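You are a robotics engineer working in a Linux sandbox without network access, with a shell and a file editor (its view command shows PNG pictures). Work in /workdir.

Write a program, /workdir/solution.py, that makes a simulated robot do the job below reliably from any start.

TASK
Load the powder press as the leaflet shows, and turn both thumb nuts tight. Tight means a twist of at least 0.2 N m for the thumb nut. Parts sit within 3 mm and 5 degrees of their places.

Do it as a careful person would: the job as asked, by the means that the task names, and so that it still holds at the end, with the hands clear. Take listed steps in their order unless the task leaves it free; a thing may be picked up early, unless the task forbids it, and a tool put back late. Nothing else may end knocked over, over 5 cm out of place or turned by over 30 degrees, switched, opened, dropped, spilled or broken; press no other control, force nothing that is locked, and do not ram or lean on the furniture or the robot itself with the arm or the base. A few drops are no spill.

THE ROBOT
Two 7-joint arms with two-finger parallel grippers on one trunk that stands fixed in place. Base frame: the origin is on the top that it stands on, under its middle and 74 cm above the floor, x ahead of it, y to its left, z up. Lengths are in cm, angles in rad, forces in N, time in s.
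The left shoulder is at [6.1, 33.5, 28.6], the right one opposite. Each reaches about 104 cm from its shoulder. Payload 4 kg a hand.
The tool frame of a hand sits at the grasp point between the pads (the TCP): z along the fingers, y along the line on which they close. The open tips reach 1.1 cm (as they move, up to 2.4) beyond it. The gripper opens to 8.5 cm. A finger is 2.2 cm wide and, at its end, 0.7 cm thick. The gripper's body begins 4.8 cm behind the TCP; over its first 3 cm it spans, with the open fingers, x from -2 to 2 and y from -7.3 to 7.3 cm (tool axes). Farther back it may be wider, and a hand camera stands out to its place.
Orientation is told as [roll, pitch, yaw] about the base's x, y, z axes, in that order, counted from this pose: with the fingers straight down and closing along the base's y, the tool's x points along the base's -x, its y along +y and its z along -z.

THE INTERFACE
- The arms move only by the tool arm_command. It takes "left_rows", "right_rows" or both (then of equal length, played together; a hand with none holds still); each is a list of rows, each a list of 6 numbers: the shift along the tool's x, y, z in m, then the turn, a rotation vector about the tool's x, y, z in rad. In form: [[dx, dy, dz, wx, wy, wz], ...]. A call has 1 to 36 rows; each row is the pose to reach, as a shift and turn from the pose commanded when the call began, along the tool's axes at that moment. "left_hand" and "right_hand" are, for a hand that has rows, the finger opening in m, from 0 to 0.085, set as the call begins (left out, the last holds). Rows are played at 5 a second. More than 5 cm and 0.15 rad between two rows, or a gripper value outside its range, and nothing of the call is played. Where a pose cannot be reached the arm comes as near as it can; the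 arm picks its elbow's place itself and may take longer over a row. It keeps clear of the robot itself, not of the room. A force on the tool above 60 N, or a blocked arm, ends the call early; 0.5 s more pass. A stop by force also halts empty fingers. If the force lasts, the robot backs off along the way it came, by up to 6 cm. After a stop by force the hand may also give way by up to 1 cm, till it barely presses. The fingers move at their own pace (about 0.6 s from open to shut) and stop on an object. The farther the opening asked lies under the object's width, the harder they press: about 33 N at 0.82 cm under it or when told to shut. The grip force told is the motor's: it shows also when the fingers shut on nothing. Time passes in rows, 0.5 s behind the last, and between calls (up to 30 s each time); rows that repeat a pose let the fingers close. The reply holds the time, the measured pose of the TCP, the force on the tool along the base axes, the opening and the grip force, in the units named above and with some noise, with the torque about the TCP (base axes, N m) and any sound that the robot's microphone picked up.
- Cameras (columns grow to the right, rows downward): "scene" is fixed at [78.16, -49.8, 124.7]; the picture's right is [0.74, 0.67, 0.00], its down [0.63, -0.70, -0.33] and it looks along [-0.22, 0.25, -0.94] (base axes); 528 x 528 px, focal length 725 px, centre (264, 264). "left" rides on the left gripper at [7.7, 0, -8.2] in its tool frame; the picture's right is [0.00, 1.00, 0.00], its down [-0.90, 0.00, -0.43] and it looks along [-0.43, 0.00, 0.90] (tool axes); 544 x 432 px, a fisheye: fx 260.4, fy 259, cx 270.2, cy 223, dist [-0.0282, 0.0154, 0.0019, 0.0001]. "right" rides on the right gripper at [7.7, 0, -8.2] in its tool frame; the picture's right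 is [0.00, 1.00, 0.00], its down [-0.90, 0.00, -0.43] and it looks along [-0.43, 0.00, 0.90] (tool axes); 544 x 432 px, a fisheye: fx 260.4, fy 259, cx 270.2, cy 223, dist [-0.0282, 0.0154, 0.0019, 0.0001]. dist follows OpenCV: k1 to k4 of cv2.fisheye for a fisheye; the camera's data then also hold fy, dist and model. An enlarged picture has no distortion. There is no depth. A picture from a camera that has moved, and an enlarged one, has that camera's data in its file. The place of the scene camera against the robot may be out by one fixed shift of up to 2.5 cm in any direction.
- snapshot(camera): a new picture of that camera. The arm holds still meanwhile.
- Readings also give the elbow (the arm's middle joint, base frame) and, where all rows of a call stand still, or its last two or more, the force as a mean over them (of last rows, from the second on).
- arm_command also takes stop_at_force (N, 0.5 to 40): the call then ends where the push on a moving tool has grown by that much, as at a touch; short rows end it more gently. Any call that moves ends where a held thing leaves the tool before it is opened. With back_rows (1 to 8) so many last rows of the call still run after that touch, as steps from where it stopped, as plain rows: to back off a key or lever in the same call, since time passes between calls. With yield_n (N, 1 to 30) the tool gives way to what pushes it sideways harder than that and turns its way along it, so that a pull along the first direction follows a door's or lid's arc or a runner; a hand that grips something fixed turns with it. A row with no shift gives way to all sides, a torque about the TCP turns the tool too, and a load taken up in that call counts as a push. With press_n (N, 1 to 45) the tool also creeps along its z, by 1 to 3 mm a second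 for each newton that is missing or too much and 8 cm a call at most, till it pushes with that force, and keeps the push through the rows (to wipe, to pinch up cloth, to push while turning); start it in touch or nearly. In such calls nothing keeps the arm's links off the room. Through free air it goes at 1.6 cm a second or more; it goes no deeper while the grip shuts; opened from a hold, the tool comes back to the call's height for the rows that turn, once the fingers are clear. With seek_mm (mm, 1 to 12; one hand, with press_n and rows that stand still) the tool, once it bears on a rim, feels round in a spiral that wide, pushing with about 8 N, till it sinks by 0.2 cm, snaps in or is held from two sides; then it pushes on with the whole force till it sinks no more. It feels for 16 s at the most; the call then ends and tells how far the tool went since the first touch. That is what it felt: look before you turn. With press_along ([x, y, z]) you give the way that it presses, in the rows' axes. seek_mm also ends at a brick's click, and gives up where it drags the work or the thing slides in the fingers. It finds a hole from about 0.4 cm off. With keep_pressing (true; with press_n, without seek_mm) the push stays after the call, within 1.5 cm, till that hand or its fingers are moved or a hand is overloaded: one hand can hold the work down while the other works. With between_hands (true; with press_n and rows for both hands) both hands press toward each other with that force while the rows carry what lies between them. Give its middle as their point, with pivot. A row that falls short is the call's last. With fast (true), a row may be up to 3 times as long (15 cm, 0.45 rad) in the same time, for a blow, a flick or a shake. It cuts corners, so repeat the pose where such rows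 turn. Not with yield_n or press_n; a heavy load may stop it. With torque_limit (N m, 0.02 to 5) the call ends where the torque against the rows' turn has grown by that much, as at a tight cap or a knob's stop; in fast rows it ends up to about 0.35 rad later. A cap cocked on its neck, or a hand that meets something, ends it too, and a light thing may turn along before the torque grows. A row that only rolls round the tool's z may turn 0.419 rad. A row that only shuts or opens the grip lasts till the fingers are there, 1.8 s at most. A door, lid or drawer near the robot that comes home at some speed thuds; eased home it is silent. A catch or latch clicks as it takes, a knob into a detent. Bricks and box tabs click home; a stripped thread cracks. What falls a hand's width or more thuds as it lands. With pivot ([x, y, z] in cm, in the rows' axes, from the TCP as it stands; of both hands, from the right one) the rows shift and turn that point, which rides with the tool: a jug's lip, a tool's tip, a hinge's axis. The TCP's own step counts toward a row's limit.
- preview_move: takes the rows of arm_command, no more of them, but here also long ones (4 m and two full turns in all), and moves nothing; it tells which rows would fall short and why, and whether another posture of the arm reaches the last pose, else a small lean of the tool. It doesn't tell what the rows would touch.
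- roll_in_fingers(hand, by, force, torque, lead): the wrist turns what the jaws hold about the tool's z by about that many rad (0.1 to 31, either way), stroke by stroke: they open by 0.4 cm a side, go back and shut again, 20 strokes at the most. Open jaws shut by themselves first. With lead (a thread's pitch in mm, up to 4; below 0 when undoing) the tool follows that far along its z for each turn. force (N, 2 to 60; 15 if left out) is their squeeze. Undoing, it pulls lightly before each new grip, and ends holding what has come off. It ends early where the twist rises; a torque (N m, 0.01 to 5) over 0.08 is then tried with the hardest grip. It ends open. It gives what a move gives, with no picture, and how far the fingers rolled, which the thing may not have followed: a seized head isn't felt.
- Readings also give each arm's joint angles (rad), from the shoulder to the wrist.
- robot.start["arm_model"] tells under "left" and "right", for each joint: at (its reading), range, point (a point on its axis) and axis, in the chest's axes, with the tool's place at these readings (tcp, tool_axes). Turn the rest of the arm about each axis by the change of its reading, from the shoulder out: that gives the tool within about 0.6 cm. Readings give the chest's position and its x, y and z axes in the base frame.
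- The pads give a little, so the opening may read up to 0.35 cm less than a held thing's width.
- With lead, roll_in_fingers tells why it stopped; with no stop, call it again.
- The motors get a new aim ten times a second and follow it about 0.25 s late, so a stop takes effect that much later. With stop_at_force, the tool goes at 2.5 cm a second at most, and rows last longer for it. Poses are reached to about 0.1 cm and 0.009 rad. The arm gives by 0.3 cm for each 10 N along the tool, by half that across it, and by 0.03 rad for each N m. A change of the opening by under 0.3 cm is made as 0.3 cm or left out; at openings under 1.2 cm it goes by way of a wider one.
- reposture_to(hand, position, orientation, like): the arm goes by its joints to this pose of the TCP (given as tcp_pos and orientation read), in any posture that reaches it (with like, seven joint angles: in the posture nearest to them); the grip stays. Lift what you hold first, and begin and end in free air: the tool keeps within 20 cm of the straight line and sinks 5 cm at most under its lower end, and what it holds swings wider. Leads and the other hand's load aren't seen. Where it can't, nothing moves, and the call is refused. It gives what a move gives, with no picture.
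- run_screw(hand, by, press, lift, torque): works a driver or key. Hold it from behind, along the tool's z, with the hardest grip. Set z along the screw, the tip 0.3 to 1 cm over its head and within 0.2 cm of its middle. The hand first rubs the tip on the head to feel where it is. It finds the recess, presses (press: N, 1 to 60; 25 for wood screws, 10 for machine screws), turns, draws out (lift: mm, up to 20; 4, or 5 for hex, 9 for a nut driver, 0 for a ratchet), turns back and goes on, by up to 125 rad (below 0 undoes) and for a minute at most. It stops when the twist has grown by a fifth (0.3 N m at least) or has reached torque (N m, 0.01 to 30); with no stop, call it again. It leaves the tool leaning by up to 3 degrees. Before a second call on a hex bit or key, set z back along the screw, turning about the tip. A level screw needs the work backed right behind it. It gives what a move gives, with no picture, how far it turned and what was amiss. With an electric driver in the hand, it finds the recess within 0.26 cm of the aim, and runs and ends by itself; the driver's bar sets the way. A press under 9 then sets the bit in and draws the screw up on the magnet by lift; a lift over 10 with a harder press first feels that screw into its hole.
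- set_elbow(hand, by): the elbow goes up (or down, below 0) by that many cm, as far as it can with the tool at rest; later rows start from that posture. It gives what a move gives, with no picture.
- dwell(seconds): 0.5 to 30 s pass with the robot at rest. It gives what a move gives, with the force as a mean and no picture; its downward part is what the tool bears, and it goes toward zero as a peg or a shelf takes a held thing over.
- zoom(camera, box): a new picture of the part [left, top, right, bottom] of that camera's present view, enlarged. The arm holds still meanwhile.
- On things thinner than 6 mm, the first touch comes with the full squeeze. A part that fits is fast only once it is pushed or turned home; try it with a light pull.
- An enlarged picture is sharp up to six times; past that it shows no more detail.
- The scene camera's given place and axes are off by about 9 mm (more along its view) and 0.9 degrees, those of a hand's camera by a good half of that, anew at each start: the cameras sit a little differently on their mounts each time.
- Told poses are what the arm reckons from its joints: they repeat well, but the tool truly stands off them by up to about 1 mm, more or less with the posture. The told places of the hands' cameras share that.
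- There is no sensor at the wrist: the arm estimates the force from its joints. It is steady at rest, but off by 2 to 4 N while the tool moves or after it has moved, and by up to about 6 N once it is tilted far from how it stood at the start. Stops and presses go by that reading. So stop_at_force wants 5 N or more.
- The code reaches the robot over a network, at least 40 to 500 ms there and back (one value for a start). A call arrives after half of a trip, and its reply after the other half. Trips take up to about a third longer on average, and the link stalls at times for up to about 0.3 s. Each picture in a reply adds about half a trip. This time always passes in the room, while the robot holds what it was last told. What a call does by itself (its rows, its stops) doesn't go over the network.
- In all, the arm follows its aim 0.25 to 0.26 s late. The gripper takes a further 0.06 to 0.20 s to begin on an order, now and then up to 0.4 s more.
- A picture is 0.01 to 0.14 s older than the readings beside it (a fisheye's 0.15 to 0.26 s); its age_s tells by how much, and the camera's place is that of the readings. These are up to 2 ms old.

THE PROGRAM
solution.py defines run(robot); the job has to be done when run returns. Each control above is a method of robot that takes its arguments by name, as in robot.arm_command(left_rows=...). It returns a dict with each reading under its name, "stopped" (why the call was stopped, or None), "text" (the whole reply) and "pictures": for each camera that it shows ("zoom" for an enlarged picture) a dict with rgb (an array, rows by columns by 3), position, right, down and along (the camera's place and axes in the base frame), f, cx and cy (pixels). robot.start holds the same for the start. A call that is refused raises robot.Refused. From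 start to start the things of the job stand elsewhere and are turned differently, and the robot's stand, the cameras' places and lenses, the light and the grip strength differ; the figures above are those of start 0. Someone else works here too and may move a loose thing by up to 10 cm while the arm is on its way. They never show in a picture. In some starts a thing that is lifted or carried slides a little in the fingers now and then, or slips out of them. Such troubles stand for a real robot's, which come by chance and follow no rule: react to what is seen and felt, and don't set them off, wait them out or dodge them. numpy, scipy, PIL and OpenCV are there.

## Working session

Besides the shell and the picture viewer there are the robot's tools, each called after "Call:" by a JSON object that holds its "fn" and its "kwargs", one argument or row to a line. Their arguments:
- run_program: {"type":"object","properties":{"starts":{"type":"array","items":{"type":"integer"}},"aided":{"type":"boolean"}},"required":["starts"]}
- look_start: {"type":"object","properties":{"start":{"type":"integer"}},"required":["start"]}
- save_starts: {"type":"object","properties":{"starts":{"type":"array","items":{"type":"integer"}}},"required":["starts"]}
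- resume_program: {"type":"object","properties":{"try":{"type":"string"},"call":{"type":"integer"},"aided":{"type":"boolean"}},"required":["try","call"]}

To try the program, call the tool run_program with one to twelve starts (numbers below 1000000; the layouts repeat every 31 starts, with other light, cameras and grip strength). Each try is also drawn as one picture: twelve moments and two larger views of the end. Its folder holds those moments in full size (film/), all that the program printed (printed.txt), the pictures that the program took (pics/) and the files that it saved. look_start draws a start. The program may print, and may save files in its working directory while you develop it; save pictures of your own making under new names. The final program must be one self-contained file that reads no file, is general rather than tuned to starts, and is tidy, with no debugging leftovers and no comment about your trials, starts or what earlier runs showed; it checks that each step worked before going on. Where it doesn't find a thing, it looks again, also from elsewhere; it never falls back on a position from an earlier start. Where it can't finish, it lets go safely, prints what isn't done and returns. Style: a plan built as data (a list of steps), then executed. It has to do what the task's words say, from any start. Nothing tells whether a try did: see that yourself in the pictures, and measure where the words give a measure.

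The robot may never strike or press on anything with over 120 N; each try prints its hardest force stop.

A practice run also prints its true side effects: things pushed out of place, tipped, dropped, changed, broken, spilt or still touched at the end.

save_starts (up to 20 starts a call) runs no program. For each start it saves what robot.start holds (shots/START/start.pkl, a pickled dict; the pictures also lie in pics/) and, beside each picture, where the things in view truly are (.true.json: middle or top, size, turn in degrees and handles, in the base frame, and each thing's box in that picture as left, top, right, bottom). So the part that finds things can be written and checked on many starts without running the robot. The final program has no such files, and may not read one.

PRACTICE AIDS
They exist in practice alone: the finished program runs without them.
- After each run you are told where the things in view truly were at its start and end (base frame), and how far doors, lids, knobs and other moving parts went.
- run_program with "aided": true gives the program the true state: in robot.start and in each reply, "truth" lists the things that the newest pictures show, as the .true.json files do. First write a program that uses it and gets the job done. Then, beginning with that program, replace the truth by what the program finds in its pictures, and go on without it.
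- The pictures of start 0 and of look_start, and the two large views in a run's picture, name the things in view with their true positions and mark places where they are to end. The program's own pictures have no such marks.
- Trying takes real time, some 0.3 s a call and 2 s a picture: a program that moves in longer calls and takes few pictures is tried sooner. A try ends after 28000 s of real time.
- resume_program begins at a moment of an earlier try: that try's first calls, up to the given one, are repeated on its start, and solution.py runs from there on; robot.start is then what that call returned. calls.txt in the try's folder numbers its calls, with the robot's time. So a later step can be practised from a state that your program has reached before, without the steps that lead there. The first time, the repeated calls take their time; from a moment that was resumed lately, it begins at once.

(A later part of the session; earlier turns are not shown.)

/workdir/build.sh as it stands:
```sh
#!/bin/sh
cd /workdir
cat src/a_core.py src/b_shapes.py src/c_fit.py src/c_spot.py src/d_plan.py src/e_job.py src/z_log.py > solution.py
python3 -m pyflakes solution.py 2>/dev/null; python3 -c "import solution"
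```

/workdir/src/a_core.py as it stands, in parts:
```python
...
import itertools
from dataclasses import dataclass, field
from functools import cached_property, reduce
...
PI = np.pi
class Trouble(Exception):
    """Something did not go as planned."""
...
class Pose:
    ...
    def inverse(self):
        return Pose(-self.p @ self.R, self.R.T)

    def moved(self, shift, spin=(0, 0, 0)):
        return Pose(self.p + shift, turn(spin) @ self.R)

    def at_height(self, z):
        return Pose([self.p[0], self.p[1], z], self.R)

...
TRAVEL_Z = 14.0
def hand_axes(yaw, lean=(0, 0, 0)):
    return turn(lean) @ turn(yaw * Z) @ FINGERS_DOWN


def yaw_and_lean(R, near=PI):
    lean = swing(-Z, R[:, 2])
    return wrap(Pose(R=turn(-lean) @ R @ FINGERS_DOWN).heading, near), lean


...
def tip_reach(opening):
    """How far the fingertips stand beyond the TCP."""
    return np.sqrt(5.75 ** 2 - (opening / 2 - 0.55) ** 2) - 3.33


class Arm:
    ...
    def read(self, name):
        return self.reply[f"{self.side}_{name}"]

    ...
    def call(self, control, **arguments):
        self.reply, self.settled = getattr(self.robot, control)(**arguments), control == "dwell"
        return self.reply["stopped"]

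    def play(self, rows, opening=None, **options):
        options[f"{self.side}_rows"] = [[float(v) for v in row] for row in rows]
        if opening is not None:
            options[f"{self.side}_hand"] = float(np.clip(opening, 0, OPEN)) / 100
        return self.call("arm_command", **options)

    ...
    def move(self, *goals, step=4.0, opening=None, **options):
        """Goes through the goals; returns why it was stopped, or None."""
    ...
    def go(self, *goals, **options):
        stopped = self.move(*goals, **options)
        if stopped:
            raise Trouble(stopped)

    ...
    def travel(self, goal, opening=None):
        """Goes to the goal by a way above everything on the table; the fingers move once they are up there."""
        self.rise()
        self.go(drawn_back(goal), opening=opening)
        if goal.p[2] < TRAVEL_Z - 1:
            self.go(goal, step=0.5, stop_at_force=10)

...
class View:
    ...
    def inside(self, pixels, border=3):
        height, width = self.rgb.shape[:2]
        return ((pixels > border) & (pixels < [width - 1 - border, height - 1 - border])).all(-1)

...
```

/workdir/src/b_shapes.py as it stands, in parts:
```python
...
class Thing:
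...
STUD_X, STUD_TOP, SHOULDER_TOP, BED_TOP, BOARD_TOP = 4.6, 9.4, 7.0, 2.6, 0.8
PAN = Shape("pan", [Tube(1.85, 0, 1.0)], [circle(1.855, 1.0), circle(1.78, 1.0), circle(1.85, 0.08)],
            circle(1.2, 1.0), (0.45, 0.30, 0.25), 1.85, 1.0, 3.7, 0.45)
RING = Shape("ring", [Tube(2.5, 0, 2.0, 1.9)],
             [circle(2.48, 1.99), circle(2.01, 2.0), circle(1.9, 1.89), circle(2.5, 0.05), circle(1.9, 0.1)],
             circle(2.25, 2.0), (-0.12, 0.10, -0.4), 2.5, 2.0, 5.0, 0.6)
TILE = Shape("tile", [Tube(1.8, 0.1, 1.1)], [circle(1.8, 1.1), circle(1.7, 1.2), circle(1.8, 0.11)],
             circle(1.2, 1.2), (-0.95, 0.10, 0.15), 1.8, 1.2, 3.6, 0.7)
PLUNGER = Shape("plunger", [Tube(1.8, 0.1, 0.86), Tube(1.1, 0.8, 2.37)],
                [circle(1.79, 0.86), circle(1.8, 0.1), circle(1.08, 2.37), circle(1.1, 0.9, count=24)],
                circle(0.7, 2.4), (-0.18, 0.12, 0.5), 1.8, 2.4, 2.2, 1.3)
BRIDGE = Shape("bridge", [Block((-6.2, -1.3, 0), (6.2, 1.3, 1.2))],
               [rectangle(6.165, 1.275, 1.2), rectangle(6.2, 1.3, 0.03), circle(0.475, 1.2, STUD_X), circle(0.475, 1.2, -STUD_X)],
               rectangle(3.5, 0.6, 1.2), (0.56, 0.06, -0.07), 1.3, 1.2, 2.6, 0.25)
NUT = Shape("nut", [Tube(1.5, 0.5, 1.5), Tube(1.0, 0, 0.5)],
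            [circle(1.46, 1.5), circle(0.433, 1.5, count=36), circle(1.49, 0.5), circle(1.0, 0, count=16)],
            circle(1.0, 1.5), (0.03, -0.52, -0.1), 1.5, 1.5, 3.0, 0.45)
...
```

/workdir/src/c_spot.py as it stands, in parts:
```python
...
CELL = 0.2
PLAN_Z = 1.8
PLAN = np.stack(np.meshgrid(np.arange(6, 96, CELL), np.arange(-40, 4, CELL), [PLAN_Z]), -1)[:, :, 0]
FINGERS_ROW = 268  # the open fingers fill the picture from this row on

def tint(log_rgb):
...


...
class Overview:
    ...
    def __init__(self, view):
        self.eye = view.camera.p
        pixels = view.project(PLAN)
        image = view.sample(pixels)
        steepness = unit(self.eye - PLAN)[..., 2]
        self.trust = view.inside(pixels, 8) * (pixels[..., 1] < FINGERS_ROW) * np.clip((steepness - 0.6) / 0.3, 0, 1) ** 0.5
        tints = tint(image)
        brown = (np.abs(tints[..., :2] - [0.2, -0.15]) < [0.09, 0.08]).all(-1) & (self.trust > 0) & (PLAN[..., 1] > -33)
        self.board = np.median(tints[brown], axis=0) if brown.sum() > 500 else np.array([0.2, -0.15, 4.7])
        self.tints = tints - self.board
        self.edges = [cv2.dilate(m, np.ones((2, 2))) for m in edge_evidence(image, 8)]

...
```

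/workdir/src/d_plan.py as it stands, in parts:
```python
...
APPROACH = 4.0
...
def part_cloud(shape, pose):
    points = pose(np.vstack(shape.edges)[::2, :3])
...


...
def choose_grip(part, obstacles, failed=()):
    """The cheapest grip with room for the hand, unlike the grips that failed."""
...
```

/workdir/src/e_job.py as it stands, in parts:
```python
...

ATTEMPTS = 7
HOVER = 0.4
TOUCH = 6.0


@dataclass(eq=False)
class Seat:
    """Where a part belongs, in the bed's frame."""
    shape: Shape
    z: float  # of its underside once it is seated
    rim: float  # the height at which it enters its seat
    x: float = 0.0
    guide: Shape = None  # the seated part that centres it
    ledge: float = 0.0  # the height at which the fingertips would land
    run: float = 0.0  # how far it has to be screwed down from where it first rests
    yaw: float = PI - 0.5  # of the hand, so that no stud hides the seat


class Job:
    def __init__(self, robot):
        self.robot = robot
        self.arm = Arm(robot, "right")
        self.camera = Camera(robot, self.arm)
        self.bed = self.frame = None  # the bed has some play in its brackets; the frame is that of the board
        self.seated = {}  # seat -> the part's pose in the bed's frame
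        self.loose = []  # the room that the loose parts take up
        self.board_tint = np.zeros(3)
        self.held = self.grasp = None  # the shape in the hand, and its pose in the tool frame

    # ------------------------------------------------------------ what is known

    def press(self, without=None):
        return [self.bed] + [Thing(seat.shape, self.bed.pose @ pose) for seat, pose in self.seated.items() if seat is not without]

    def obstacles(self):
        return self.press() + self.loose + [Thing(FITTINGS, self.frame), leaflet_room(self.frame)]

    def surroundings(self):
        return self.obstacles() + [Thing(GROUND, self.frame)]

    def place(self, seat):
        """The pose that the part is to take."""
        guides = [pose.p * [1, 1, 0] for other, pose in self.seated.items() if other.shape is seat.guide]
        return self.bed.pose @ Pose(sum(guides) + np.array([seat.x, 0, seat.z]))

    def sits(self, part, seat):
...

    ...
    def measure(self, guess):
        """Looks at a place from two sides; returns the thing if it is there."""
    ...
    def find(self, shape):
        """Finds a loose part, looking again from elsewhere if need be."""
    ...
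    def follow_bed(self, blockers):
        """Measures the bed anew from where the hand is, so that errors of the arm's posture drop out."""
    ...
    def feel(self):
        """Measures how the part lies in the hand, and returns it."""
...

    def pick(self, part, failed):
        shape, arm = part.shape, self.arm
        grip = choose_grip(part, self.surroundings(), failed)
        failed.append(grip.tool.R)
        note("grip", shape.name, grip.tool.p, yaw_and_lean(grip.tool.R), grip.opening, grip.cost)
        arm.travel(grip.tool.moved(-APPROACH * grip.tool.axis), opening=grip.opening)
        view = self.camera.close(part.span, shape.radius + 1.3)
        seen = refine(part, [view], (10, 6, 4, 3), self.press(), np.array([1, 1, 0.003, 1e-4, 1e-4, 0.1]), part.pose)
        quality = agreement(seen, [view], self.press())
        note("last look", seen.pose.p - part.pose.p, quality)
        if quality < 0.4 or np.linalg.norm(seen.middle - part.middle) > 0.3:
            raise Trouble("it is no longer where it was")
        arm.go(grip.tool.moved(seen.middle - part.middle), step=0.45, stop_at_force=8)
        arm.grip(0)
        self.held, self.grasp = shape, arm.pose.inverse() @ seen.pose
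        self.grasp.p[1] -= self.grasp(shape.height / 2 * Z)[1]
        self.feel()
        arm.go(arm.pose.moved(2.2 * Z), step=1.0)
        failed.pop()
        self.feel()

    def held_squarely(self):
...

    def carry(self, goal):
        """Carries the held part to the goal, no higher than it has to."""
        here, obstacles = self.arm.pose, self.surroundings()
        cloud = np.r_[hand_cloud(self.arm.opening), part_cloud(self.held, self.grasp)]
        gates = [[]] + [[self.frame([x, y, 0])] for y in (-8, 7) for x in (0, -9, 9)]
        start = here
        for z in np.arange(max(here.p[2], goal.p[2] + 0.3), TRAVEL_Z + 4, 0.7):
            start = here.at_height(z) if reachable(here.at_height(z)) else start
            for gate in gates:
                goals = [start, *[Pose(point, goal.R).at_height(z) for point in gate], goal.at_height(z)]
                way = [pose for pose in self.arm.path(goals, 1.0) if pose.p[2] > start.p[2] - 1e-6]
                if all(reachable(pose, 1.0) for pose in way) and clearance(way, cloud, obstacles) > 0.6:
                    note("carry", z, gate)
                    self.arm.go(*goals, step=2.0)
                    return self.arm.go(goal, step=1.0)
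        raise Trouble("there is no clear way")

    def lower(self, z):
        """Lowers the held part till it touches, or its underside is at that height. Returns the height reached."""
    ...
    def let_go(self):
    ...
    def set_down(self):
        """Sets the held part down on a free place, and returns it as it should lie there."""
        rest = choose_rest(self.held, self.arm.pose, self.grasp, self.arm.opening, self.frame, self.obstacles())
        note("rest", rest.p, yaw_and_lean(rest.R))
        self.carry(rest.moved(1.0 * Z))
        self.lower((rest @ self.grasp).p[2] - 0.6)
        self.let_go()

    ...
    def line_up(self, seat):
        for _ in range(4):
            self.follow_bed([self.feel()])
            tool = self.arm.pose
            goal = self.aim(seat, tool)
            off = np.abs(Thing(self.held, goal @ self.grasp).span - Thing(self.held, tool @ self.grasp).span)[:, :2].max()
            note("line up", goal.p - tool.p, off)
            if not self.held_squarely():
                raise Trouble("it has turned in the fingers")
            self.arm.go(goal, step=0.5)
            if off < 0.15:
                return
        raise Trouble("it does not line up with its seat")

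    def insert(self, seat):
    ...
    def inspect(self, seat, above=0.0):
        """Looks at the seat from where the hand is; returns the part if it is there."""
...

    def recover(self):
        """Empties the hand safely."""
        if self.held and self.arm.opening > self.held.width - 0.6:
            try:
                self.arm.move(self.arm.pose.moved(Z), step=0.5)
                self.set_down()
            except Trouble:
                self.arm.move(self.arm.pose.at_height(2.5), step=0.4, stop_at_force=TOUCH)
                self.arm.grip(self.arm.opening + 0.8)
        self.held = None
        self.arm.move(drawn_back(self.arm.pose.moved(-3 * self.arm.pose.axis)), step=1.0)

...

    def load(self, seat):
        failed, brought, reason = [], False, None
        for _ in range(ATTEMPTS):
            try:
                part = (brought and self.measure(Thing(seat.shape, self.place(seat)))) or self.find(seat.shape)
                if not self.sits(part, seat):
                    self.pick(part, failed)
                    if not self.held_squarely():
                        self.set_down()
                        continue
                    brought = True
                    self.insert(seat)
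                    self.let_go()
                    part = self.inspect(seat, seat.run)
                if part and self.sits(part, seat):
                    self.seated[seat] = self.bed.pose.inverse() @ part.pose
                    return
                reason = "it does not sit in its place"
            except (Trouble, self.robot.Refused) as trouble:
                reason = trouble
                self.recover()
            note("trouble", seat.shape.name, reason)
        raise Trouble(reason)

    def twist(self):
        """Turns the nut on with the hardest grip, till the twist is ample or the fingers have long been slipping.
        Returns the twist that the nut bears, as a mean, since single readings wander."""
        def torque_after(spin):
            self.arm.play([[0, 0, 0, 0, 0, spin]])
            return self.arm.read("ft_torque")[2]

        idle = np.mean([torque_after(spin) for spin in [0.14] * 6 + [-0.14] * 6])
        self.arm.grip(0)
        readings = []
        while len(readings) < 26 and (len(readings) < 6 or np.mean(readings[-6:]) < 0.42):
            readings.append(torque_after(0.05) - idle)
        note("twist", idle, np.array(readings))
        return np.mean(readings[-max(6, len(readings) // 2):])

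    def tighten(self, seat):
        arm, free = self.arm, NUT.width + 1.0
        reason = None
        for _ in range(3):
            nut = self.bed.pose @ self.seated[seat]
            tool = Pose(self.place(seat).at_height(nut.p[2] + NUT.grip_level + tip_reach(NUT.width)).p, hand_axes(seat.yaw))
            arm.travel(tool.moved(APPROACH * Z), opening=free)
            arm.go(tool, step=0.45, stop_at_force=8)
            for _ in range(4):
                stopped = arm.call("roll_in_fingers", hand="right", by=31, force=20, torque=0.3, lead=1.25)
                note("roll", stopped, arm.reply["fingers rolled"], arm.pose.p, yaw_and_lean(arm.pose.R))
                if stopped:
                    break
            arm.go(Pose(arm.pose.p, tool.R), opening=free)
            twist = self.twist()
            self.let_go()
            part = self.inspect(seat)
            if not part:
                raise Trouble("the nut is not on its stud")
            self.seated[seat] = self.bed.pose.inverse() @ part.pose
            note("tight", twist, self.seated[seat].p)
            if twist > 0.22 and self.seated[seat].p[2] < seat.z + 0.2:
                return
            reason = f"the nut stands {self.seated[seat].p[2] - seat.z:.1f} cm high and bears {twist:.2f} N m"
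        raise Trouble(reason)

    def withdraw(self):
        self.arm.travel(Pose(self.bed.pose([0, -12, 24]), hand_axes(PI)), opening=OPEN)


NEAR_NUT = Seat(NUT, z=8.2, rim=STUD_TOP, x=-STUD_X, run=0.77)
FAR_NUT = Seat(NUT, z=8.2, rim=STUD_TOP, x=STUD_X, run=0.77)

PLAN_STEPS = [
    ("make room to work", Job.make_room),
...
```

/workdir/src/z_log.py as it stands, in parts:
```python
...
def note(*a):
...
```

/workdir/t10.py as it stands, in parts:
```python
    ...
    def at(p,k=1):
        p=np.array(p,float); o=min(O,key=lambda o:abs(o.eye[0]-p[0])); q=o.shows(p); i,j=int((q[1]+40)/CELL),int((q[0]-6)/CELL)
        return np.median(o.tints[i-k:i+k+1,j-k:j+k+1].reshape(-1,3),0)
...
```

```bash
cd /workdir && cp -r src src_012 && python3 - <<'E'
import re
def sub(f,a,b):
    s=open(f).read(); assert s.count(a)==1,(f,a,s.count(a)); open(f,'w').write(s.replace(a,b))
f='src/c_spot.py'
sub(f,'np.arange(-40, 4, CELL)','np.arange(-42, 4, CELL)')
sub(f,'FINGERS_ROW = 268','TABLE_EDGE = -38.0\nFINGERS_ROW = 268')
sub(f,'''        self.trust = view.inside(pixels, 8) * (pixels[..., 1] < FINGERS_ROW) * np.clip((steepness - 0.6) / 0.3, 0, 1) ** 0.5
        tints = tint(image)
        brown = (np.abs(tints[..., :2] - [0.2, -0.15]) < [0.09, 0.08]).all(-1) & (self.trust > 0) & (PLAN[..., 1] > -33)
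        self.board = np.median(tints[brown], axis=0) if brown.sum() > 500 else np.array([0.2, -0.15, 4.7])
''','''        seen = view.inside(pixels, 8) & (pixels[..., 1] < FINGERS_ROW) & (PLAN[..., 1] > TABLE_EDGE)
        self.trust = seen * np.clip((steepness - 0.6) / 0.3, 0, 1) ** 0.5
        tints = tint(image)
        shown = tints[self.trust > 0]
        warmth = shown[:, 0] - shown[:, 1]
        self.board = np.median(shown[warmth >= np.percentile(warmth, [10, 85]).mean()], axis=0)
''')
f='src/e_job.py'
sub(f,'TOUCH = 6.0\n','TOUCH = 6.0\nSLIDE = 1.0  # how far a carried part may sink in the fingers\n')
sub(f,'''        """Carries the held part to the goal, no higher than it has to."""''','''        """Carries the held part to a place straight above the goal, no higher than it has to."""''')
sub(f,'''part_cloud(self.held, self.grasp)]
        gates''','''part_cloud(self.held, self.grasp),
                      part_cloud(self.held, self.grasp.moved(SLIDE * Z))]
        gates''')
sub(f,'goal.p[2] + 0.3), TRAVEL_Z + 4, 0.7)','goal.p[2] + SLIDE + 0.3), TRAVEL_Z + 5, 0.7)')
sub(f,'''                    self.arm.go(*goals, step=2.0)
                    return self.arm.go(goal, step=1.0)
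''','''                    return self.arm.go(*goals, step=2.0)
''')
sub(f,'''"""Sets the held part down on a free place, and returns it as it should lie there."""''','''"""Sets the held part down on a free place."""''')
sub(f,'''        self.carry(rest.moved(1.0 * Z))
        self.lower((rest @ self.grasp).p[2] - 0.6)
''','''        self.carry(rest)
        if not self.arm.move(rest.moved(SLIDE * Z), step=0.45, stop_at_force=TOUCH):
            self.lower((rest @ self.grasp).p[2] - 0.6)
''')
sub(f,'''        for _ in range(4):
            self.follow_bed([self.feel()])''','''        for _ in range(5):
            self.follow_bed([self.feel()])''')
sub(f,'''Thing(self.held, tool @ self.grasp).span)[:, :2].max()''','''Thing(self.held, tool @ self.grasp).span).max()''')
sub(f,'''            self.arm.go(goal, step=0.5)
            if off < 0.15:
                return
''','''            stopped = self.arm.move(goal, step=0.45, stop_at_force=8)
            if off < 0.15 and not stopped:
                return
''')
# review + executor
sub(f,'''    def recover(self):''','''    def review(self):
        """Forgets seated parts, from the top down, that are no longer in their places."""
        while self.seated:
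            seat, pose = self.seated.popitem()
            part = self.measure(Thing(seat.shape, self.bed.pose @ pose))
            if part and self.sits(part, seat):
                self.seated[seat] = pose
                return

    def recover(self):''')
s=open(f).read()
i=s.index('    def load(self, seat):'); j=s.index('    def twist(self):')
s=s[:i]+'''    def load(self, seat):
        part = self.measure(Thing(seat.shape, self.place(seat))) if seat in self.tried else None
        if seat in self.tried and not part:
            count = len(self.seated)
            self.review()
            if len(self.seated) < count:
                raise Trouble("a part beneath it has left its place")
        self.tried.add(seat)
        part = part or self.find(seat.shape)
        if not self.sits(part, seat):
            self.fetch(part)
            self.insert(seat)
            self.let_go()
            part = self.inspect(seat, seat.run)
        if not part or not self.sits(part, seat):
            raise Trouble("it does not sit in its place")
        self.seated[seat] = self.bed.pose.inverse() @ part.pose

'''+s[j:]
i=s.index('    def twist(self):'); j=s.index('    def withdraw(self):')
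s=s[:i]+'''    def twist(self):
        """Turns the nut on with the hardest grip, till the twist is ample or the fingers have long been slipping.
        Returns the greatest twist that the nut bore, as a mean of three readings, since single ones wander."""
        def torque_after(spin):
            self.arm.play([[0, 0, 0, 0, 0, spin]])
            return self.arm.read("ft_torque")[2]

        idle = np.mean([torque_after(spin) for spin in [0.14] * 6 + [-0.14] * 6])
        self.arm.grip(0)
        readings, greatest = [], 0.0
        while len(readings) < 26 and greatest < AMPLE_TWIST:
            readings.append(torque_after(0.05) - idle)
            greatest = max(greatest, sum(readings[-3:]) / 3)
        note("twist", idle, np.array(readings))
        return greatest

    def tighten(self, seat):
        arm, free = self.arm, NUT.width + 1.0
        nut = self.bed.pose @ self.seated[seat]
        tool = Pose(self.place(seat).at_height(nut.p[2] + NUT.grip_level + tip_reach(NUT.width)).p, hand_axes(seat.yaw))
        arm.travel(tool.moved(APPROACH * Z), opening=free)
        arm.go(tool, step=0.45, stop_at_force=8)
        for _ in range(4):
            stopped = arm.call("roll_in_fingers", hand="right", by=31, force=20, torque=0.3, lead=1.25)
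            note("roll", stopped, arm.reply["fingers rolled"], arm.pose.p, yaw_and_lean(arm.pose.R))
            if stopped:
                break
        arm.go(Pose(arm.pose.p, tool.R), opening=free)
        twist = self.twist()
        self.let_go()
        part = self.inspect(seat)
        if not part or not self.sits(part, seat):
            del self.seated[seat]
            raise Trouble("the nut is not on its stud")
        self.seated[seat] = self.bed.pose.inverse() @ part.pose
        note("tight", twist, self.seated[seat].p)
        gap = self.seated[seat].p[2] - seat.z
        if twist < SURE_TWIST or gap > 0.2:
            raise Trouble(f"the nut stands {gap:.1f} cm above the bridge and bore {twist:.2f} N m")

'''+s[j:]
i=s.index('PLAN_STEPS = [')
s=s[:i]+'''
@dataclass(eq=False)
class Step:
    title: str
    action: callable
    seat: Seat = None


STEPS = [
    Step("make room to work", Job.make_room),
    Step("find the press", Job.find_press),
    Step("put the pan into the recess", Job.load, Seat(PAN, z=2.3, rim=BED_TOP, ledge=BED_TOP)),
    Step("put the ring over the pan", Job.load, Seat(RING, z=BED_TOP, rim=3.3, guide=PAN)),
    Step("put the tile into the ring", Job.load, Seat(TILE, z=3.3, rim=4.6, guide=RING, ledge=4.6)),
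    Step("put the plunger on the tile", Job.load, Seat(PLUNGER, z=4.5, rim=4.6, guide=RING)),
    Step("put the bridge over the studs", Job.load, Seat(BRIDGE, z=SHOULDER_TOP, rim=STUD_TOP, yaw=PI)),
    Step("put the first nut on its stud", Job.load, NEAR_NUT),
    Step("turn the first nut tight", Job.tighten, NEAR_NUT),
    Step("put the second nut on its stud", Job.load, FAR_NUT),
    Step("turn the second nut tight", Job.tighten, FAR_NUT),
    Step("take the hand clear", Job.withdraw),
]


def run(robot):
    """Takes the first step that is not done, till none is left. A step counts as undone once its part leaves its seat."""
    job, done, failures = Job(robot), [], []
    while len(done) < len(STEPS):
        step = next(step for step in STEPS if step not in done)
        note("step", step.title)
        try:
            step.action(job, *filter(None, [step.seat]))
            done.append(step)
        except (Trouble, robot.Refused) as trouble:
            note("trouble", step.title, trouble)
            job.recover()
            done = [other for other in done if other.seat is None or other.seat in job.seated]
            failures.append(step)
            if failures.count(step) == ATTEMPTS:
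                print(f"Could not {step.title}: {trouble}.")
                print("Not done: " + "; ".join(other.title for other in STEPS if other not in done) + ".")
                return
    print("The press is loaded and both nuts are tight.")
'''
open(f,'w').write(s)
sub(f,'ATTEMPTS = 7\n','ATTEMPTS = 7\nSURE_TWIST, AMPLE_TWIST = 0.3, 0.45  # N m as read; tight is 0.2\n')
sub(f,'''        self.loose = []  #''','''        self.tried = set()  # seats that have been worked on
        self.failed = []  # the hand's axes in grips that did not hold
        self.loose = []  #''')
sub(f,'''    def pick(self, part, failed):
        shape, arm = part.shape, self.arm
        grip = choose_grip(part, self.surroundings(), failed)
        failed.append(grip.tool.R)
''','''    def pick(self, part):
        shape, arm = part.shape, self.arm
        grip = choose_grip(part, self.surroundings(), self.failed)
''')
sub(f,'''        arm.go(grip.tool.moved(seen.middle''','''        self.failed.append(grip.tool.R)
        arm.go(grip.tool.moved(seen.middle''')
sub(f,'''        failed.pop()
        self.feel()
''','''        self.failed.clear()
        self.feel()

    def fetch(self, part):
        """Takes the part up, by way of a better place on the board if it cannot be gripped squarely where it lies."""
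        for _ in range(4):
            self.pick(part)
            if self.held_squarely():
                return
            self.set_down()
            part = self.find(part.shape)
        raise Trouble("it cannot be gripped squarely")
''')
sub('src/a_core.py','from dataclasses import dataclass, field','from dataclasses import dataclass')
E
sed -i 's/(q\[1\]+40)/(q[1]+42)/' t8.py t10.py; ./build.sh; python3 t4.py 0; python3 t4.py 1;  python3 t8.py runs/012_start6 plunger 221 231 66.8 -28.8
```

```text
start42 plunger [79.8, -10.6, 1.7] 18 [(np.float64(0.25), [79.8, -11.0]), (np.float64(0.19), [48.4, 0.6]), (np.float64(0.18), [55.4, -2.4]), (np.float64(0.17), [10.2, -32.6])]
1.6429860591888428
pan      [1.437 0.    0.121 0.   ] [1.35 0.   0.1  0.  ] [1.545 0.    0.316 0.   ]
ring     [0.924 0.081 0.212 0.   ] [0.836 0.068 0.    0.   ] [1.037 0.171 0.566 0.   ]
tile     [1.054 0.    0.141 0.   ] [0.603 0.    0.    0.   ] [1.439 0.    1.005 0.   ]
plunger  [0.79  0.197 0.212 0.   ] [0.244 0.117 0.    0.   ] [1.252 0.259 0.539 0.   ]
bridge   [1.821 0.    0.119 0.003] [1.653 0.    0.017 0.   ] [1.961 0.    0.423 0.025]
nut      [1.061 0.    0.2   0.   ] [0.521 0.    0.    0.   ] [1.444 0.    0.447 0.   ]
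bed      [1.936 0.    0.253 0.   ] [1.891 0.    0.088 0.   ] [1.95  0.    0.379 0.016]
2.9415504932403564
pan      [1.88 0.   0.1  0.  ] [1.724 0.    0.    0.   ] [1.954 0.    0.316 0.   ]
ring     [0.979 0.086 0.33  0.   ] [0.678 0.    0.    0.   ] [1.076 0.356 0.64  0.   ]
tile     [0.884 0.    0.183 0.   ] [0.304 0.    0.    0.   ] [1.444 0.    1.17  0.   ]
plunger  [0.725 0.239 0.141 0.   ] [0.458 0.168 0.    0.   ] [1.558 0.287 0.412 0.   ]
bridge   [1.408 0.    0.127 0.004] [1.34 0.   0.02 0.  ] [1.473 0.179 0.348 0.034]
nut      [1.151 0.    0.141 0.   ] [0.389 0.    0.    0.   ] [1.808 0.268 0.447 0.   ]
bed      [1.488 0.    0.127 0.   ] [1.465 0.    0.02  0.   ] [1.495 0.348 0.389 0.017]
[(0.24, [66.8, -28.6, 0.6]), (0.13, [33.2, -3.0, 0.6]), (0.11, [10.0, -32.4, 0.6]), (0.1, [6.0, -29.0, 0.6]), (0.1, [10.6, -29.2, 0.6])]
[(0.58, [66.8, -28.6, 0.6]), (0.1, [34.0, -3.0, 0.6]), (0.08, [43.4, -35.4, 0.6]), (0.07, [44.8, -2.6, 0.6]), (0.07, [38.0, -2.8, 0.6])]
[(0.61, [66.8, -28.8, 0.6]), (0.07, [46.8, 1.4, 0.6]), (0.06, [55.0, 1.0, 0.6]), (0.06, [53.8, -11.4, 0.6]), (0.06, [56.4, -3.0, 0.6])]
[(1.02, [66.8, -28.8, 0.6]), (0.19, [33.2, -3.0, 0.6]), (0.13, [46.8, 1.4, 0.6]), (0.13, [10.6, -29.2, 0.6]), (0.12, [55.0, 1.0, 0.6]), (0.12, [44.8, -2.6, 0.6])]
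[-0.148  0.129  0.413] [-0.088  0.082  0.166] 0.5792070174083596
[-0.152  0.127  0.386] [-0.105  0.095  0.159] 0.9814852506316525
[-0.152  0.127  0.371] [-0.125  0.109  0.195] 1.0
```

Call:
{"fn": "run_program", "kwargs": {
  "starts": [5,66,71,73,76,77,81,82,88,90,91,92],
  "aided": true
}}

```text
start 5: the program ran to its end; ended at 981 s after 458 calls; force stops 0; side effects: none; picture: runs/013_start5/film.png
truly, at the start (base frame, cm): blush powder pan middle [39.1, -16.7, 1.3], turned -30.0 degrees; guide ring middle [35.4, -23.9, 1.8], turned 83.0 degrees; pressing tile middle [24.3, -11.3, 1.4], turned 71.0 degrees; plunger middle [49.6, -5.0, 2.0], turned -179.0 degrees; press bridge middle [55.7, -25.6, 2.2], turned -177.0 degrees; thumb nut middle [49.6, -34.6, 0.8], turned 96.0 degrees; thumb nut middle [73.0, -21.6, 1.6], turned -104.0 degrees; press leaflet middle [51.2, 10.3, 13.3], turned -1.0 degrees; press bed middle [50.5, -14.2, 5.1], turned 0.0 degrees; brown work board middle [50.5, -18.2, 0.9], turned 0.0 degrees
truly, at the end (base frame, cm): blush powder pan middle [50.5, -14.2, 2.8], turned -59.0 degrees; guide ring middle [50.6, -14.2, 3.6], turned 54.0 degrees; pressing tile middle [50.7, -14.2, 3.9], turned 40.0 degrees; plunger middle [50.5, -14.1, 5.7], turned 152.0 degrees; press bridge middle [50.4, -14.2, 7.6], turned 179.0 degrees; thumb nut middle [45.9, -14.2, 8.9], turned -27.0 degrees; thumb nut middle [55.1, -14.3, 8.9], turned -150.0 degrees; brown work board middle [50.5, -18.2, 0.9], turned 0.0 degrees; press bed middle [50.5, -14.2, 5.1], turned -1.0 degrees; press leaflet middle [51.2, 10.3, 13.3], turned -1.0 degrees
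 227  326.2 trouble put the bridge over the studs stopped in row 6 (right hand): the held thing left the tool; the comma
 283  405.2 seek stopped in row 4 (right hand): it sank and bears again, or is held fro [ 50.383 -14.121   6.976]
 366  687.4 tight 0.450 [-4.601 -0.058  8.2  ]
 457  976.5 tight 0.395 [ 4.597 -0.059  8.2  ]
The press is loaded and both nuts are tight.

start 66: the program ran to its end; ended at 1150 s after 495 calls; force stops 0; side effects: none; picture: runs/013_start66/film.png
truly, at the start (base frame, cm): blush powder pan middle [37.0, -10.7, 1.3], turned 0.0 degrees; guide ring middle [37.0, -19.2, 1.8], turned 0.0 degrees; pressing tile middle [22.1, -18.6, 1.3], turned 39.0 degrees; plunger middle [77.8, -13.9, 2.0], turned 11.0 degrees; press bridge middle [46.2, -26.5, 2.1], turned 89.0 degrees; thumb nut middle [69.7, -6.2, 1.6], turned -108.0 degrees; thumb nut middle [75.7, -19.8, 1.6], turned -110.0 degrees; press leaflet middle [52.1, 11.1, 13.3], turned -7.0 degrees; press bed middle [50.5, -14.2, 5.1], turned 0.0 degrees; brown work board middle [50.5, -18.2, 0.9], turned 0.0 degrees
truly, at the end (base frame, cm): blush powder pan middle [50.5, -14.1, 2.8], turned -30.0 degrees; guide ring middle [50.5, -14.2, 3.6], turned -29.0 degrees; pressing tile middle [50.4, -14.2, 3.9], turned 10.0 degrees; plunger middle [50.6, -14.1, 5.7], turned -33.0 degrees; press bridge middle [50.6, -14.2, 7.6], turned -1.0 degrees; thumb nut middle [55.1, -14.2, 8.9], turned -151.0 degrees; thumb nut middle [45.9, -14.1, 8.9], turned -159.0 degrees; brown work board middle [50.5, -18.2, 0.9], turned 0.0 degrees; press bed middle [50.5, -14.2, 5.1], turned -1.0 degrees; press leaflet middle [52.1, 11.1, 13.3], turned -7.0 degrees
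 403  843.2 tight 0.385 [-4.612 -0.043  8.2  ]
 494 1145.4 tight 0.326 [ 4.582 -0.037  8.2  ]
The press is loaded and both nuts are tight.

start 71: the program ran to its end; ended at 1349 s after 668 calls; force stops 0; side effects: none; picture: runs/013_start71/film.png
truly, at the start (base frame, cm): blush powder pan middle [35.5, -25.7, 1.3], turned 134.0 degrees; guide ring middle [31.5, -15.6, 1.8], turned -136.0 degrees; pressing tile middle [12.5, -15.8, 0.6], turned 135.0 degrees; plunger middle [70.8, -9.6, 2.0], turned -58.0 degrees; press bridge middle [45.5, -25.7, 2.4], turned 0.0 degrees; thumb nut middle [37.8, -32.8, 1.3], turned -34.0 degrees; thumb nut middle [71.7, -17.2, 1.6], turned -23.0 degrees; press leaflet middle [46.7, 11.1, 13.3], turned -8.0 degrees; press bed middle [45.5, -14.2, 5.1], turned 0.0 degrees; brown work board middle [45.5, -18.2, 0.9], turned 0.0 degrees
truly, at the end (base frame, cm): blush powder pan middle [45.5, -14.2, 2.8], turned 104.0 degrees; guide ring middle [45.6, -14.1, 3.6], turned -165.0 degrees; pressing tile middle [45.6, -14.0, 3.9], turned 105.0 degrees; plunger middle [45.6, -14.1, 5.7], turned -88.0 degrees; press bridge middle [45.6, -14.2, 7.6], turned -1.0 degrees; thumb nut middle [50.1, -14.3, 8.9], turned -87.0 degrees; thumb nut middle [40.9, -14.2, 8.9], turned -97.0 degrees; brown work board middle [45.5, -18.2, 0.9], turned 0.0 degrees; press bed middle [45.5, -14.2, 5.1], turned -1.0 degrees; press leaflet middle [46.7, 11.1, 13.3], turned -8.0 degrees
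 301  433.2 trouble put the first nut on its stud stopped in row 10 (right hand): the held thing left the tool; the comm
 341  488.6 trouble put the first nut on its stud stopped in row 4 (right hand): the held thing left the tool; the comma
 446  834.7 tight 0.269 [-4.605 -0.098  8.2  ]
 446  834.7 trouble turn the first nut tight the nut stands 0.0 cm above the bridge and bore 0.27 N m
 495  922.6 tight 0.318 [-4.611 -0.085  8.2  ]
 618 1262.6 tight 0.276 [ 4.594 -0.088  8.2  ]
 618 1262.6 trouble turn the second nut tight the nut stands 0.0 cm above the bridge and bore 0.28 N m
 667 1344.9 tight 0.310 [ 4.593 -0.086  8.2  ]
The press is loaded and both nuts are tight.

start 73: the program ran to its end; ended at 1175 s after 554 calls; force stops 0; side effects: none; picture: runs/013_start73/film.png
truly, at the start (base frame, cm): blush powder pan middle [37.0, -10.7, 1.3], turned 0.0 degrees; guide ring middle [37.0, -19.2, 1.8], turned 0.0 degrees; pressing tile middle [35.5, -27.8, 1.4], turned -114.0 degrees; plunger middle [79.8, -10.6, 1.7], turned -73.0 degrees; press bridge middle [50.5, -25.7, 2.4], turned 0.0 degrees; thumb nut middle [62.3, -31.1, 1.6], turned -67.0 degrees; thumb nut middle [69.9, -20.7, 1.6], turned -44.0 degrees; press leaflet middle [46.4, 10.3, 13.3], turned -2.0 degrees; press bed middle [50.5, -14.2, 5.1], turned 0.0 degrees; brown work board middle [50.5, -18.2, 0.9], turned 0.0 degrees
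truly, at the end (base frame, cm): blush powder pan middle [50.6, -14.2, 2.8], turned -30.0 degrees; guide ring middle [50.6, -14.2, 3.6], turned -29.0 degrees; pressing tile middle [50.7, -14.2, 3.9], turned -141.0 degrees; plunger middle [50.6, -14.3, 5.7], turned -102.0 degrees; press bridge middle [50.6, -14.2, 7.6], turned -1.0 degrees; thumb nut middle [55.1, -14.2, 8.9], turned -115.0 degrees; thumb nut middle [45.9, -14.1, 8.9], turned -87.0 degrees; brown work board middle [50.5, -18.2, 0.9], turned 0.0 degrees; press bed middle [50.5, -14.2, 5.1], turned -1.0 degrees; press leaflet middle [46.4, 10.3, 13.3], turned -2.0 degrees
 364  734.9 tight 0.389 [-4.593 -0.062  8.2  ]
 455 1034.9 tight 0.287 [ 4.601 -0.042  8.2  ]
 455 1034.9 trouble turn the second nut tight the nut stands -0.0 cm above the bridge and bore 0.29 N m
 504 1101.6 tight 0.282 [ 4.591 -0.051  8.2  ]
 504 1101.6 trouble turn the second nut tight the nut stands -0.0 cm above the bridge and bore 0.28 N m
 553 1169.4 tight 0.364 [ 4.595 -0.047  8.2  ]
The press is loaded and both nuts are tight.

start 76: the program ran to its end; ended at 1177 s after 464 calls; force stops 0; side effects: none; picture: runs/013_start76/film.png
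truly, at the start (base frame, cm): blush powder pan middle [35.7, -14.4, 1.3], turned 173.0 degrees; guide ring middle [37.2, -22.2, 1.8], turned 113.0 degrees; pressing tile middle [24.9, -14.5, 1.4], turned 4.0 degrees; plunger middle [67.9, -5.6, 2.0], turned -58.0 degrees; press bridge middle [50.3, -26.5, 1.4], turned -87.0 degrees; thumb nut middle [65.2, -25.5, 1.6], turned 149.0 degrees; thumb nut middle [71.3, -17.7, 1.6], turned 35.0 degrees; press leaflet middle [47.5, 12.4, 13.3], turned -6.0 degrees; press bed middle [50.5, -14.2, 5.1], turned 0.0 degrees; brown work board middle [50.5, -18.2, 0.9], turned 0.0 degrees
truly, at the end (base frame, cm): blush powder pan middle [50.6, -14.3, 2.8], turned 144.0 degrees; guide ring middle [50.6, -14.2, 3.6], turned 84.0 degrees; pressing tile middle [50.7, -14.3, 3.9], turned -22.0 degrees; plunger middle [50.6, -14.2, 5.7], turned -88.0 degrees; press bridge middle [50.5, -14.3, 7.6], turned 0.0 degrees; thumb nut middle [45.9, -14.2, 8.9], turned 105.0 degrees; thumb nut middle [55.1, -14.3, 8.9], turned -10.0 degrees; brown work board middle [50.5, -18.2, 0.9], turned 0.0 degrees; press bed middle [50.5, -14.2, 5.1], turned -1.0 degrees; press leaflet middle [47.5, 12.4, 13.3], turned -6.0 degrees
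 227  419.5 trouble put the bridge over the studs stopped in row 5 (right hand): the held thing left the tool; the comma
 372  848.3 tight 0.344 [-4.581 -0.094  8.2  ]
 463 1170.2 tight 0.383 [ 4.595 -0.085  8.2  ]
The press is loaded and both nuts are tight.

start 77: the program ran to its end; ended at 1070 s after 440 calls; force stops 0; side effects: none; picture: runs/013_start77/film.png
truly, at the start (base frame, cm): blush powder pan middle [42.0, -10.7, 1.3], turned 0.0 degrees; guide ring middle [42.9, -21.5, 1.8], turned 149.0 degrees; pressing tile middle [46.8, -31.0, 1.4], turned 90.0 degrees; plunger middle [63.3, -5.7, 2.0], turned -11.0 degrees; press bridge middle [60.9, -23.2, 2.0], turned 178.0 degrees; thumb nut middle [71.0, -6.2, 1.6], turned 42.0 degrees; thumb nut middle [79.5, -19.4, 1.6], turned 135.0 degrees; press leaflet middle [55.2, 10.3, 13.3], turned 4.0 degrees; press bed middle [55.5, -14.2, 5.1], turned 0.0 degrees; brown work board middle [55.5, -18.2, 0.9], turned 0.0 degrees
truly, at the end (base frame, cm): blush powder pan middle [55.5, -14.2, 2.8], turned -30.0 degrees; guide ring middle [55.6, -14.2, 3.6], turned 120.0 degrees; pressing tile middle [55.6, -14.2, 3.9], turned 61.0 degrees; plunger middle [55.5, -14.0, 5.7], turned -41.0 degrees; press bridge middle [55.6, -14.2, 7.6], turned 179.0 degrees; thumb nut middle [60.1, -14.3, 8.9], turned -18.0 degrees; thumb nut middle [50.9, -14.2, 8.9], turned 82.0 degrees; brown work board middle [55.5, -18.2, 0.9], turned 0.0 degrees; press bed middle [55.5, -14.2, 5.1], turned -1.0 degrees; press leaflet middle [55.2, 10.3, 13.3], turned 4.0 degrees
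 364  774.4 tight 0.436 [-4.606 -0.057  8.2  ]
 439 1065.9 tight 0.478 [4.556 0.045 8.2  ]
The press is loaded and both nuts are tight.

start 81: the program ran to its end; ended at 1183 s after 652 calls; force stops 0; side effects: none; picture: runs/013_start81/film.png
truly, at the start (base frame, cm): blush powder pan middle [37.7, -14.9, 1.3], turned -110.0 degrees; guide ring middle [35.2, -24.0, 1.8], turned 170.0 degrees; pressing tile middle [42.1, -31.7, 1.4], turned 40.0 degrees; plunger middle [70.5, -8.5, 2.0], turned -14.0 degrees; press bridge middle [51.0, -23.8, 2.3], turned -171.0 degrees; thumb nut middle [51.4, -6.1, 1.6], turned -61.0 degrees; thumb nut middle [68.9, -17.3, 1.6], turned -124.0 degrees; press leaflet middle [49.0, 11.8, 13.3], turned -9.0 degrees; press bed middle [50.5, -14.2, 5.1], turned 0.0 degrees; brown work board middle [50.5, -18.2, 0.9], turned 0.0 degrees
truly, at the end (base frame, cm): blush powder pan middle [50.5, -14.2, 2.8], turned -139.0 degrees; guide ring middle [50.5, -14.2, 3.6], turned 141.0 degrees; pressing tile middle [50.5, -14.3, 3.9], turned 11.0 degrees; plunger middle [50.6, -14.2, 5.7], turned -42.0 degrees; press bridge middle [50.5, -14.2, 7.6], turned 179.0 degrees; thumb nut middle [55.1, -14.3, 8.9], turned -50.0 degrees; thumb nut middle [45.9, -14.2, 8.9], turned -169.0 degrees; brown work board middle [50.5, -18.2, 0.9], turned 0.0 degrees; press bed middle [50.5, -14.2, 5.1], turned -1.0 degrees; press leaflet middle [49.0, 11.8, 13.3], turned -9.0 degrees
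 364  650.3 tight 0.293 [-4.606 -0.07   8.2  ]
 364  650.3 trouble turn the first nut tight the nut stands -0.0 cm above the bridge and bore 0.29 N m
 413  708.0 tight 0.237 [-4.606 -0.061  8.2  ]
 413  708.0 trouble turn the first nut tight the nut stands -0.0 cm above the bridge and bore 0.24 N m
 462  768.6 tight 0.263 [-4.606 -0.063  8.2  ]
 462  768.6 trouble turn the first nut tight the nut stands -0.0 cm above the bridge and bore 0.26 N m
 511  826.1 tight 0.280 [-4.612 -0.055  8.2  ]
 511  826.1 trouble turn the first nut tight the nut stands -0.0 cm above the bridge and bore 0.28 N m
 560  900.9 tight 0.322 [-4.596 -0.082  8.2  ]
 651 1179.2 tight 0.312 [ 4.597 -0.056  8.2  ]
The press is loaded and both nuts are tight.

start 82: the program ran to its end; ended at 1039 s after 526 calls; force stops 0; side effects: none; picture: runs/013_start82/film.png
truly, at the start (base frame, cm): blush powder pan middle [42.0, -10.7, 1.3], turned 0.0 degrees; guide ring middle [43.3, -18.6, 1.8], turned -56.0 degrees; pressing tile middle [42.9, -27.0, 1.4], turned 54.0 degrees; plunger middle [69.1, -25.3, 2.0], turned -151.0 degrees; press bridge middle [58.8, -26.4, 2.4], turned 68.0 degrees; thumb nut middle [50.3, -27.2, 1.6], turned 68.0 degrees; thumb nut middle [79.8, -20.7, 1.6], turned 41.0 degrees; press leaflet middle [54.7, 10.6, 13.3], turned -5.0 degrees; press bed middle [55.5, -14.2, 5.1], turned 0.0 degrees; brown work board middle [55.5, -18.2, 0.9], turned 0.0 degrees
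truly, at the end (base frame, cm): blush powder pan middle [55.5, -14.1, 2.8], turned -30.0 degrees; guide ring middle [55.5, -14.2, 3.6], turned -86.0 degrees; pressing tile middle [55.6, -14.2, 3.9], turned 25.0 degrees; plunger middle [55.6, -14.2, 5.7], turned -179.0 degrees; press bridge middle [55.6, -14.2, 7.6], turned -1.0 degrees; thumb nut middle [50.9, -14.2, 8.9], turned 34.0 degrees; thumb nut middle [60.1, -14.2, 8.9], turned -34.0 degrees; brown work board middle [55.5, -18.2, 0.9], turned 0.0 degrees; press bed middle [55.5, -14.2, 5.1], turned -1.0 degrees; press leaflet middle [54.7, 10.6, 13.3], turned -5.0 degrees
 135  178.7 trouble put the tile into the ring it is no longer where it was
 347  623.5 tight 0.462 [-4.583 -0.051  8.2  ]
 371  656.1 trouble put the second nut on its stud stopped in row 4 (right hand): the held thing left the tool; the comma
 476  976.1 tight 0.287 [ 4.592 -0.06   8.2  ]
 476  976.1 trouble turn the second nut tight the nut stands -0.0 cm above the bridge and bore 0.29 N m
 525 1034.7 tight 0.382 [ 4.593 -0.057  8.2  ]
The press is loaded and both nuts are tight.

start 88: the program ran to its end; ended at 943 s after 446 calls; force stops 0; side effects: none; picture: runs/013_start88/film.png
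truly, at the start (base frame, cm): blush powder pan middle [37.0, -10.7, 1.3], turned 0.0 degrees; guide ring middle [40.5, -23.8, 1.8], turned -162.0 degrees; pressing tile middle [45.2, -5.2, 1.4], turned -159.0 degrees; plunger middle [48.8, -31.5, 2.0], turned -13.0 degrees; press bridge middle [55.0, -23.1, 1.9], turned 180.0 degrees; thumb nut middle [71.1, -5.7, 1.6], turned -131.0 degrees; thumb nut middle [69.6, -20.9, 1.6], turned 55.0 degrees; press leaflet middle [53.3, 10.7, 13.3], turned -1.0 degrees; brown work board middle [50.5, -18.2, 0.9], turned 0.0 degrees; press bed middle [50.5, -14.2, 5.1], turned 0.0 degrees
truly, at the end (base frame, cm): blush powder pan middle [50.5, -14.3, 2.8], turned -29.0 degrees; guide ring middle [50.6, -14.3, 3.6], turned 169.0 degrees; pressing tile middle [50.5, -14.2, 3.9], turned 172.0 degrees; plunger middle [50.5, -14.2, 5.7], turned -43.0 degrees; press bridge middle [50.6, -14.2, 7.6], turned 179.0 degrees; thumb nut middle [55.1, -14.3, 8.9], turned 167.0 degrees; thumb nut middle [45.9, -14.2, 8.9], turned 10.0 degrees; brown work board middle [50.5, -18.2, 0.9], turned 0.0 degrees; press bed middle [50.5, -14.2, 5.1], turned -1.0 degrees; press leaflet middle [53.3, 10.7, 13.3], turned -1.0 degrees
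 354  654.7 tight 0.487 [-4.583 -0.077  8.2  ]
 445  939.0 tight 0.407 [ 4.615 -0.071  8.2  ]
The press is loaded and both nuts are tight.

start 90: the program ran to its end; ended at 901 s after 424 calls; force stops 0; side effects: none; picture: runs/013_start90/film.png
truly, at the start (base frame, cm): blush powder pan middle [42.0, -14.6, 1.3], turned -146.0 degrees; guide ring middle [43.3, -26.5, 1.8], turned 123.0 degrees; pressing tile middle [33.1, -23.3, 1.4], turned 152.0 degrees; plunger middle [69.9, -16.2, 2.0], turned 46.0 degrees; press bridge middle [57.4, -25.5, 2.4], turned -176.0 degrees; thumb nut middle [63.0, -31.7, 1.6], turned -71.0 degrees; thumb nut middle [79.6, -15.3, 1.6], turned -109.0 degrees; press leaflet middle [56.7, 10.7, 13.3], turned 5.0 degrees; brown work board middle [55.5, -18.2, 0.9], turned 0.0 degrees; press bed middle [55.5, -14.2, 5.1], turned 0.0 degrees
truly, at the end (base frame, cm): blush powder pan middle [55.6, -14.2, 2.8], turned -174.0 degrees; guide ring middle [55.6, -14.2, 3.6], turned 93.0 degrees; pressing tile middle [55.6, -14.3, 3.9], turned 122.0 degrees; plunger middle [55.6, -14.3, 5.7], turned 16.0 degrees; press bridge middle [55.6, -14.2, 7.6], turned 179.0 degrees; thumb nut middle [50.9, -14.2, 8.9], turned -113.0 degrees; thumb nut middle [60.1, -14.3, 8.9], turned -167.0 degrees; brown work board middle [55.5, -18.2, 0.9], turned 0.0 degrees; press bed middle [55.5, -14.3, 5.1], turned 0.0 degrees; press leaflet middle [56.7, 10.7, 13.3], turned 5.0 degrees
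 332  612.7 tight 0.377 [-4.583 -0.081  8.2  ]
 423  896.1 tight 0.380 [ 4.61  -0.079  8.2  ]
The press is loaded and both nuts are tight.

start 91: the program ran to its end; ended at 877 s after 430 calls; force stops 0; side effects: none; picture: runs/013_start91/film.png
truly, at the start (base frame, cm): blush powder pan middle [37.0, -10.7, 1.3], turned 0.0 degrees; guide ring middle [36.6, -23.7, 1.8], turned -145.0 degrees; pressing tile middle [55.5, -33.1, 1.1], turned 41.0 degrees; plunger middle [72.1, -10.7, 2.0], turned 142.0 degrees; press bridge middle [56.2, -23.1, 1.9], turned 170.0 degrees; thumb nut middle [68.5, -26.3, 1.6], turned 26.0 degrees; thumb nut middle [77.8, -17.1, 1.6], turned 96.0 degrees; press leaflet middle [46.0, 10.7, 13.3], turned 6.0 degrees; press bed middle [50.5, -14.2, 5.1], turned 0.0 degrees; brown work board middle [50.5, -18.2, 0.9], turned 0.0 degrees
truly, at the end (base frame, cm): blush powder pan middle [50.5, -14.2, 2.8], turned -29.0 degrees; guide ring middle [50.5, -14.2, 3.6], turned -174.0 degrees; pressing tile middle [50.5, -14.1, 3.9], turned 9.0 degrees; plunger middle [50.5, -14.2, 5.7], turned 99.0 degrees; press bridge middle [50.4, -14.2, 7.6], turned 180.0 degrees; thumb nut middle [45.9, -14.2, 8.9], turned -13.0 degrees; thumb nut middle [55.1, -14.3, 8.9], turned 38.0 degrees; brown work board middle [50.5, -18.2, 0.9], turned 0.0 degrees; press bed middle [50.5, -14.2, 5.1], turned 0.0 degrees; press leaflet middle [46.0, 10.7, 13.3], turned 6.0 degrees
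 338  596.3 tight 0.348 [-4.609 -0.049  8.2  ]
 429  873.2 tight 0.324 [ 4.593 -0.049  8.2  ]
The press is loaded and both nuts are tight.

start 92: the program ran to its end; ended at 965 s after 456 calls; force stops 0; side effects: none; picture: runs/013_start92/film.png
truly, at the start (base frame, cm): blush powder pan middle [35.6, -13.1, 1.3], turned 121.0 degrees; guide ring middle [37.5, -21.2, 1.8], turned -31.0 degrees; pressing tile middle [34.8, -29.1, 1.4], turned 25.0 degrees; plunger middle [79.5, -10.4, 1.7], turned -139.0 degrees; press bridge middle [50.5, -25.7, 2.4], turned 0.0 degrees; thumb nut middle [47.2, -4.5, 1.6], turned -159.0 degrees; thumb nut middle [69.0, -20.6, 1.6], turned 141.0 degrees; press leaflet middle [46.4, 12.1, 13.3], turned 2.0 degrees; press bed middle [50.5, -14.2, 5.1], turned 0.0 degrees; brown work board middle [50.5, -18.2, 0.9], turned 0.0 degrees
truly, at the end (base frame, cm): blush powder pan middle [50.5, -14.2, 2.8], turned 92.0 degrees; guide ring middle [50.6, -14.2, 3.6], turned -60.0 degrees; pressing tile middle [50.6, -14.2, 3.9], turned -6.0 degrees; plunger middle [50.6, -14.1, 5.7], turned -171.0 degrees; press bridge middle [50.6, -14.2, 7.6], turned -1.0 degrees; thumb nut middle [55.1, -14.3, 8.9], turned 157.0 degrees; thumb nut middle [45.9, -14.2, 8.9], turned 98.0 degrees; brown work board middle [50.5, -18.2, 0.9], turned 0.0 degrees; press bed middle [50.5, -14.2, 5.1], turned -1.0 degrees; press leaflet middle [46.4, 12.1, 13.3], turned 2.0 degrees
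 364  677.8 tight 0.364 [-4.591 -0.07   8.2  ]
 455  960.7 tight 0.409 [ 4.595 -0.062  8.2  ]
The press is loaded and both nuts are tight.
```

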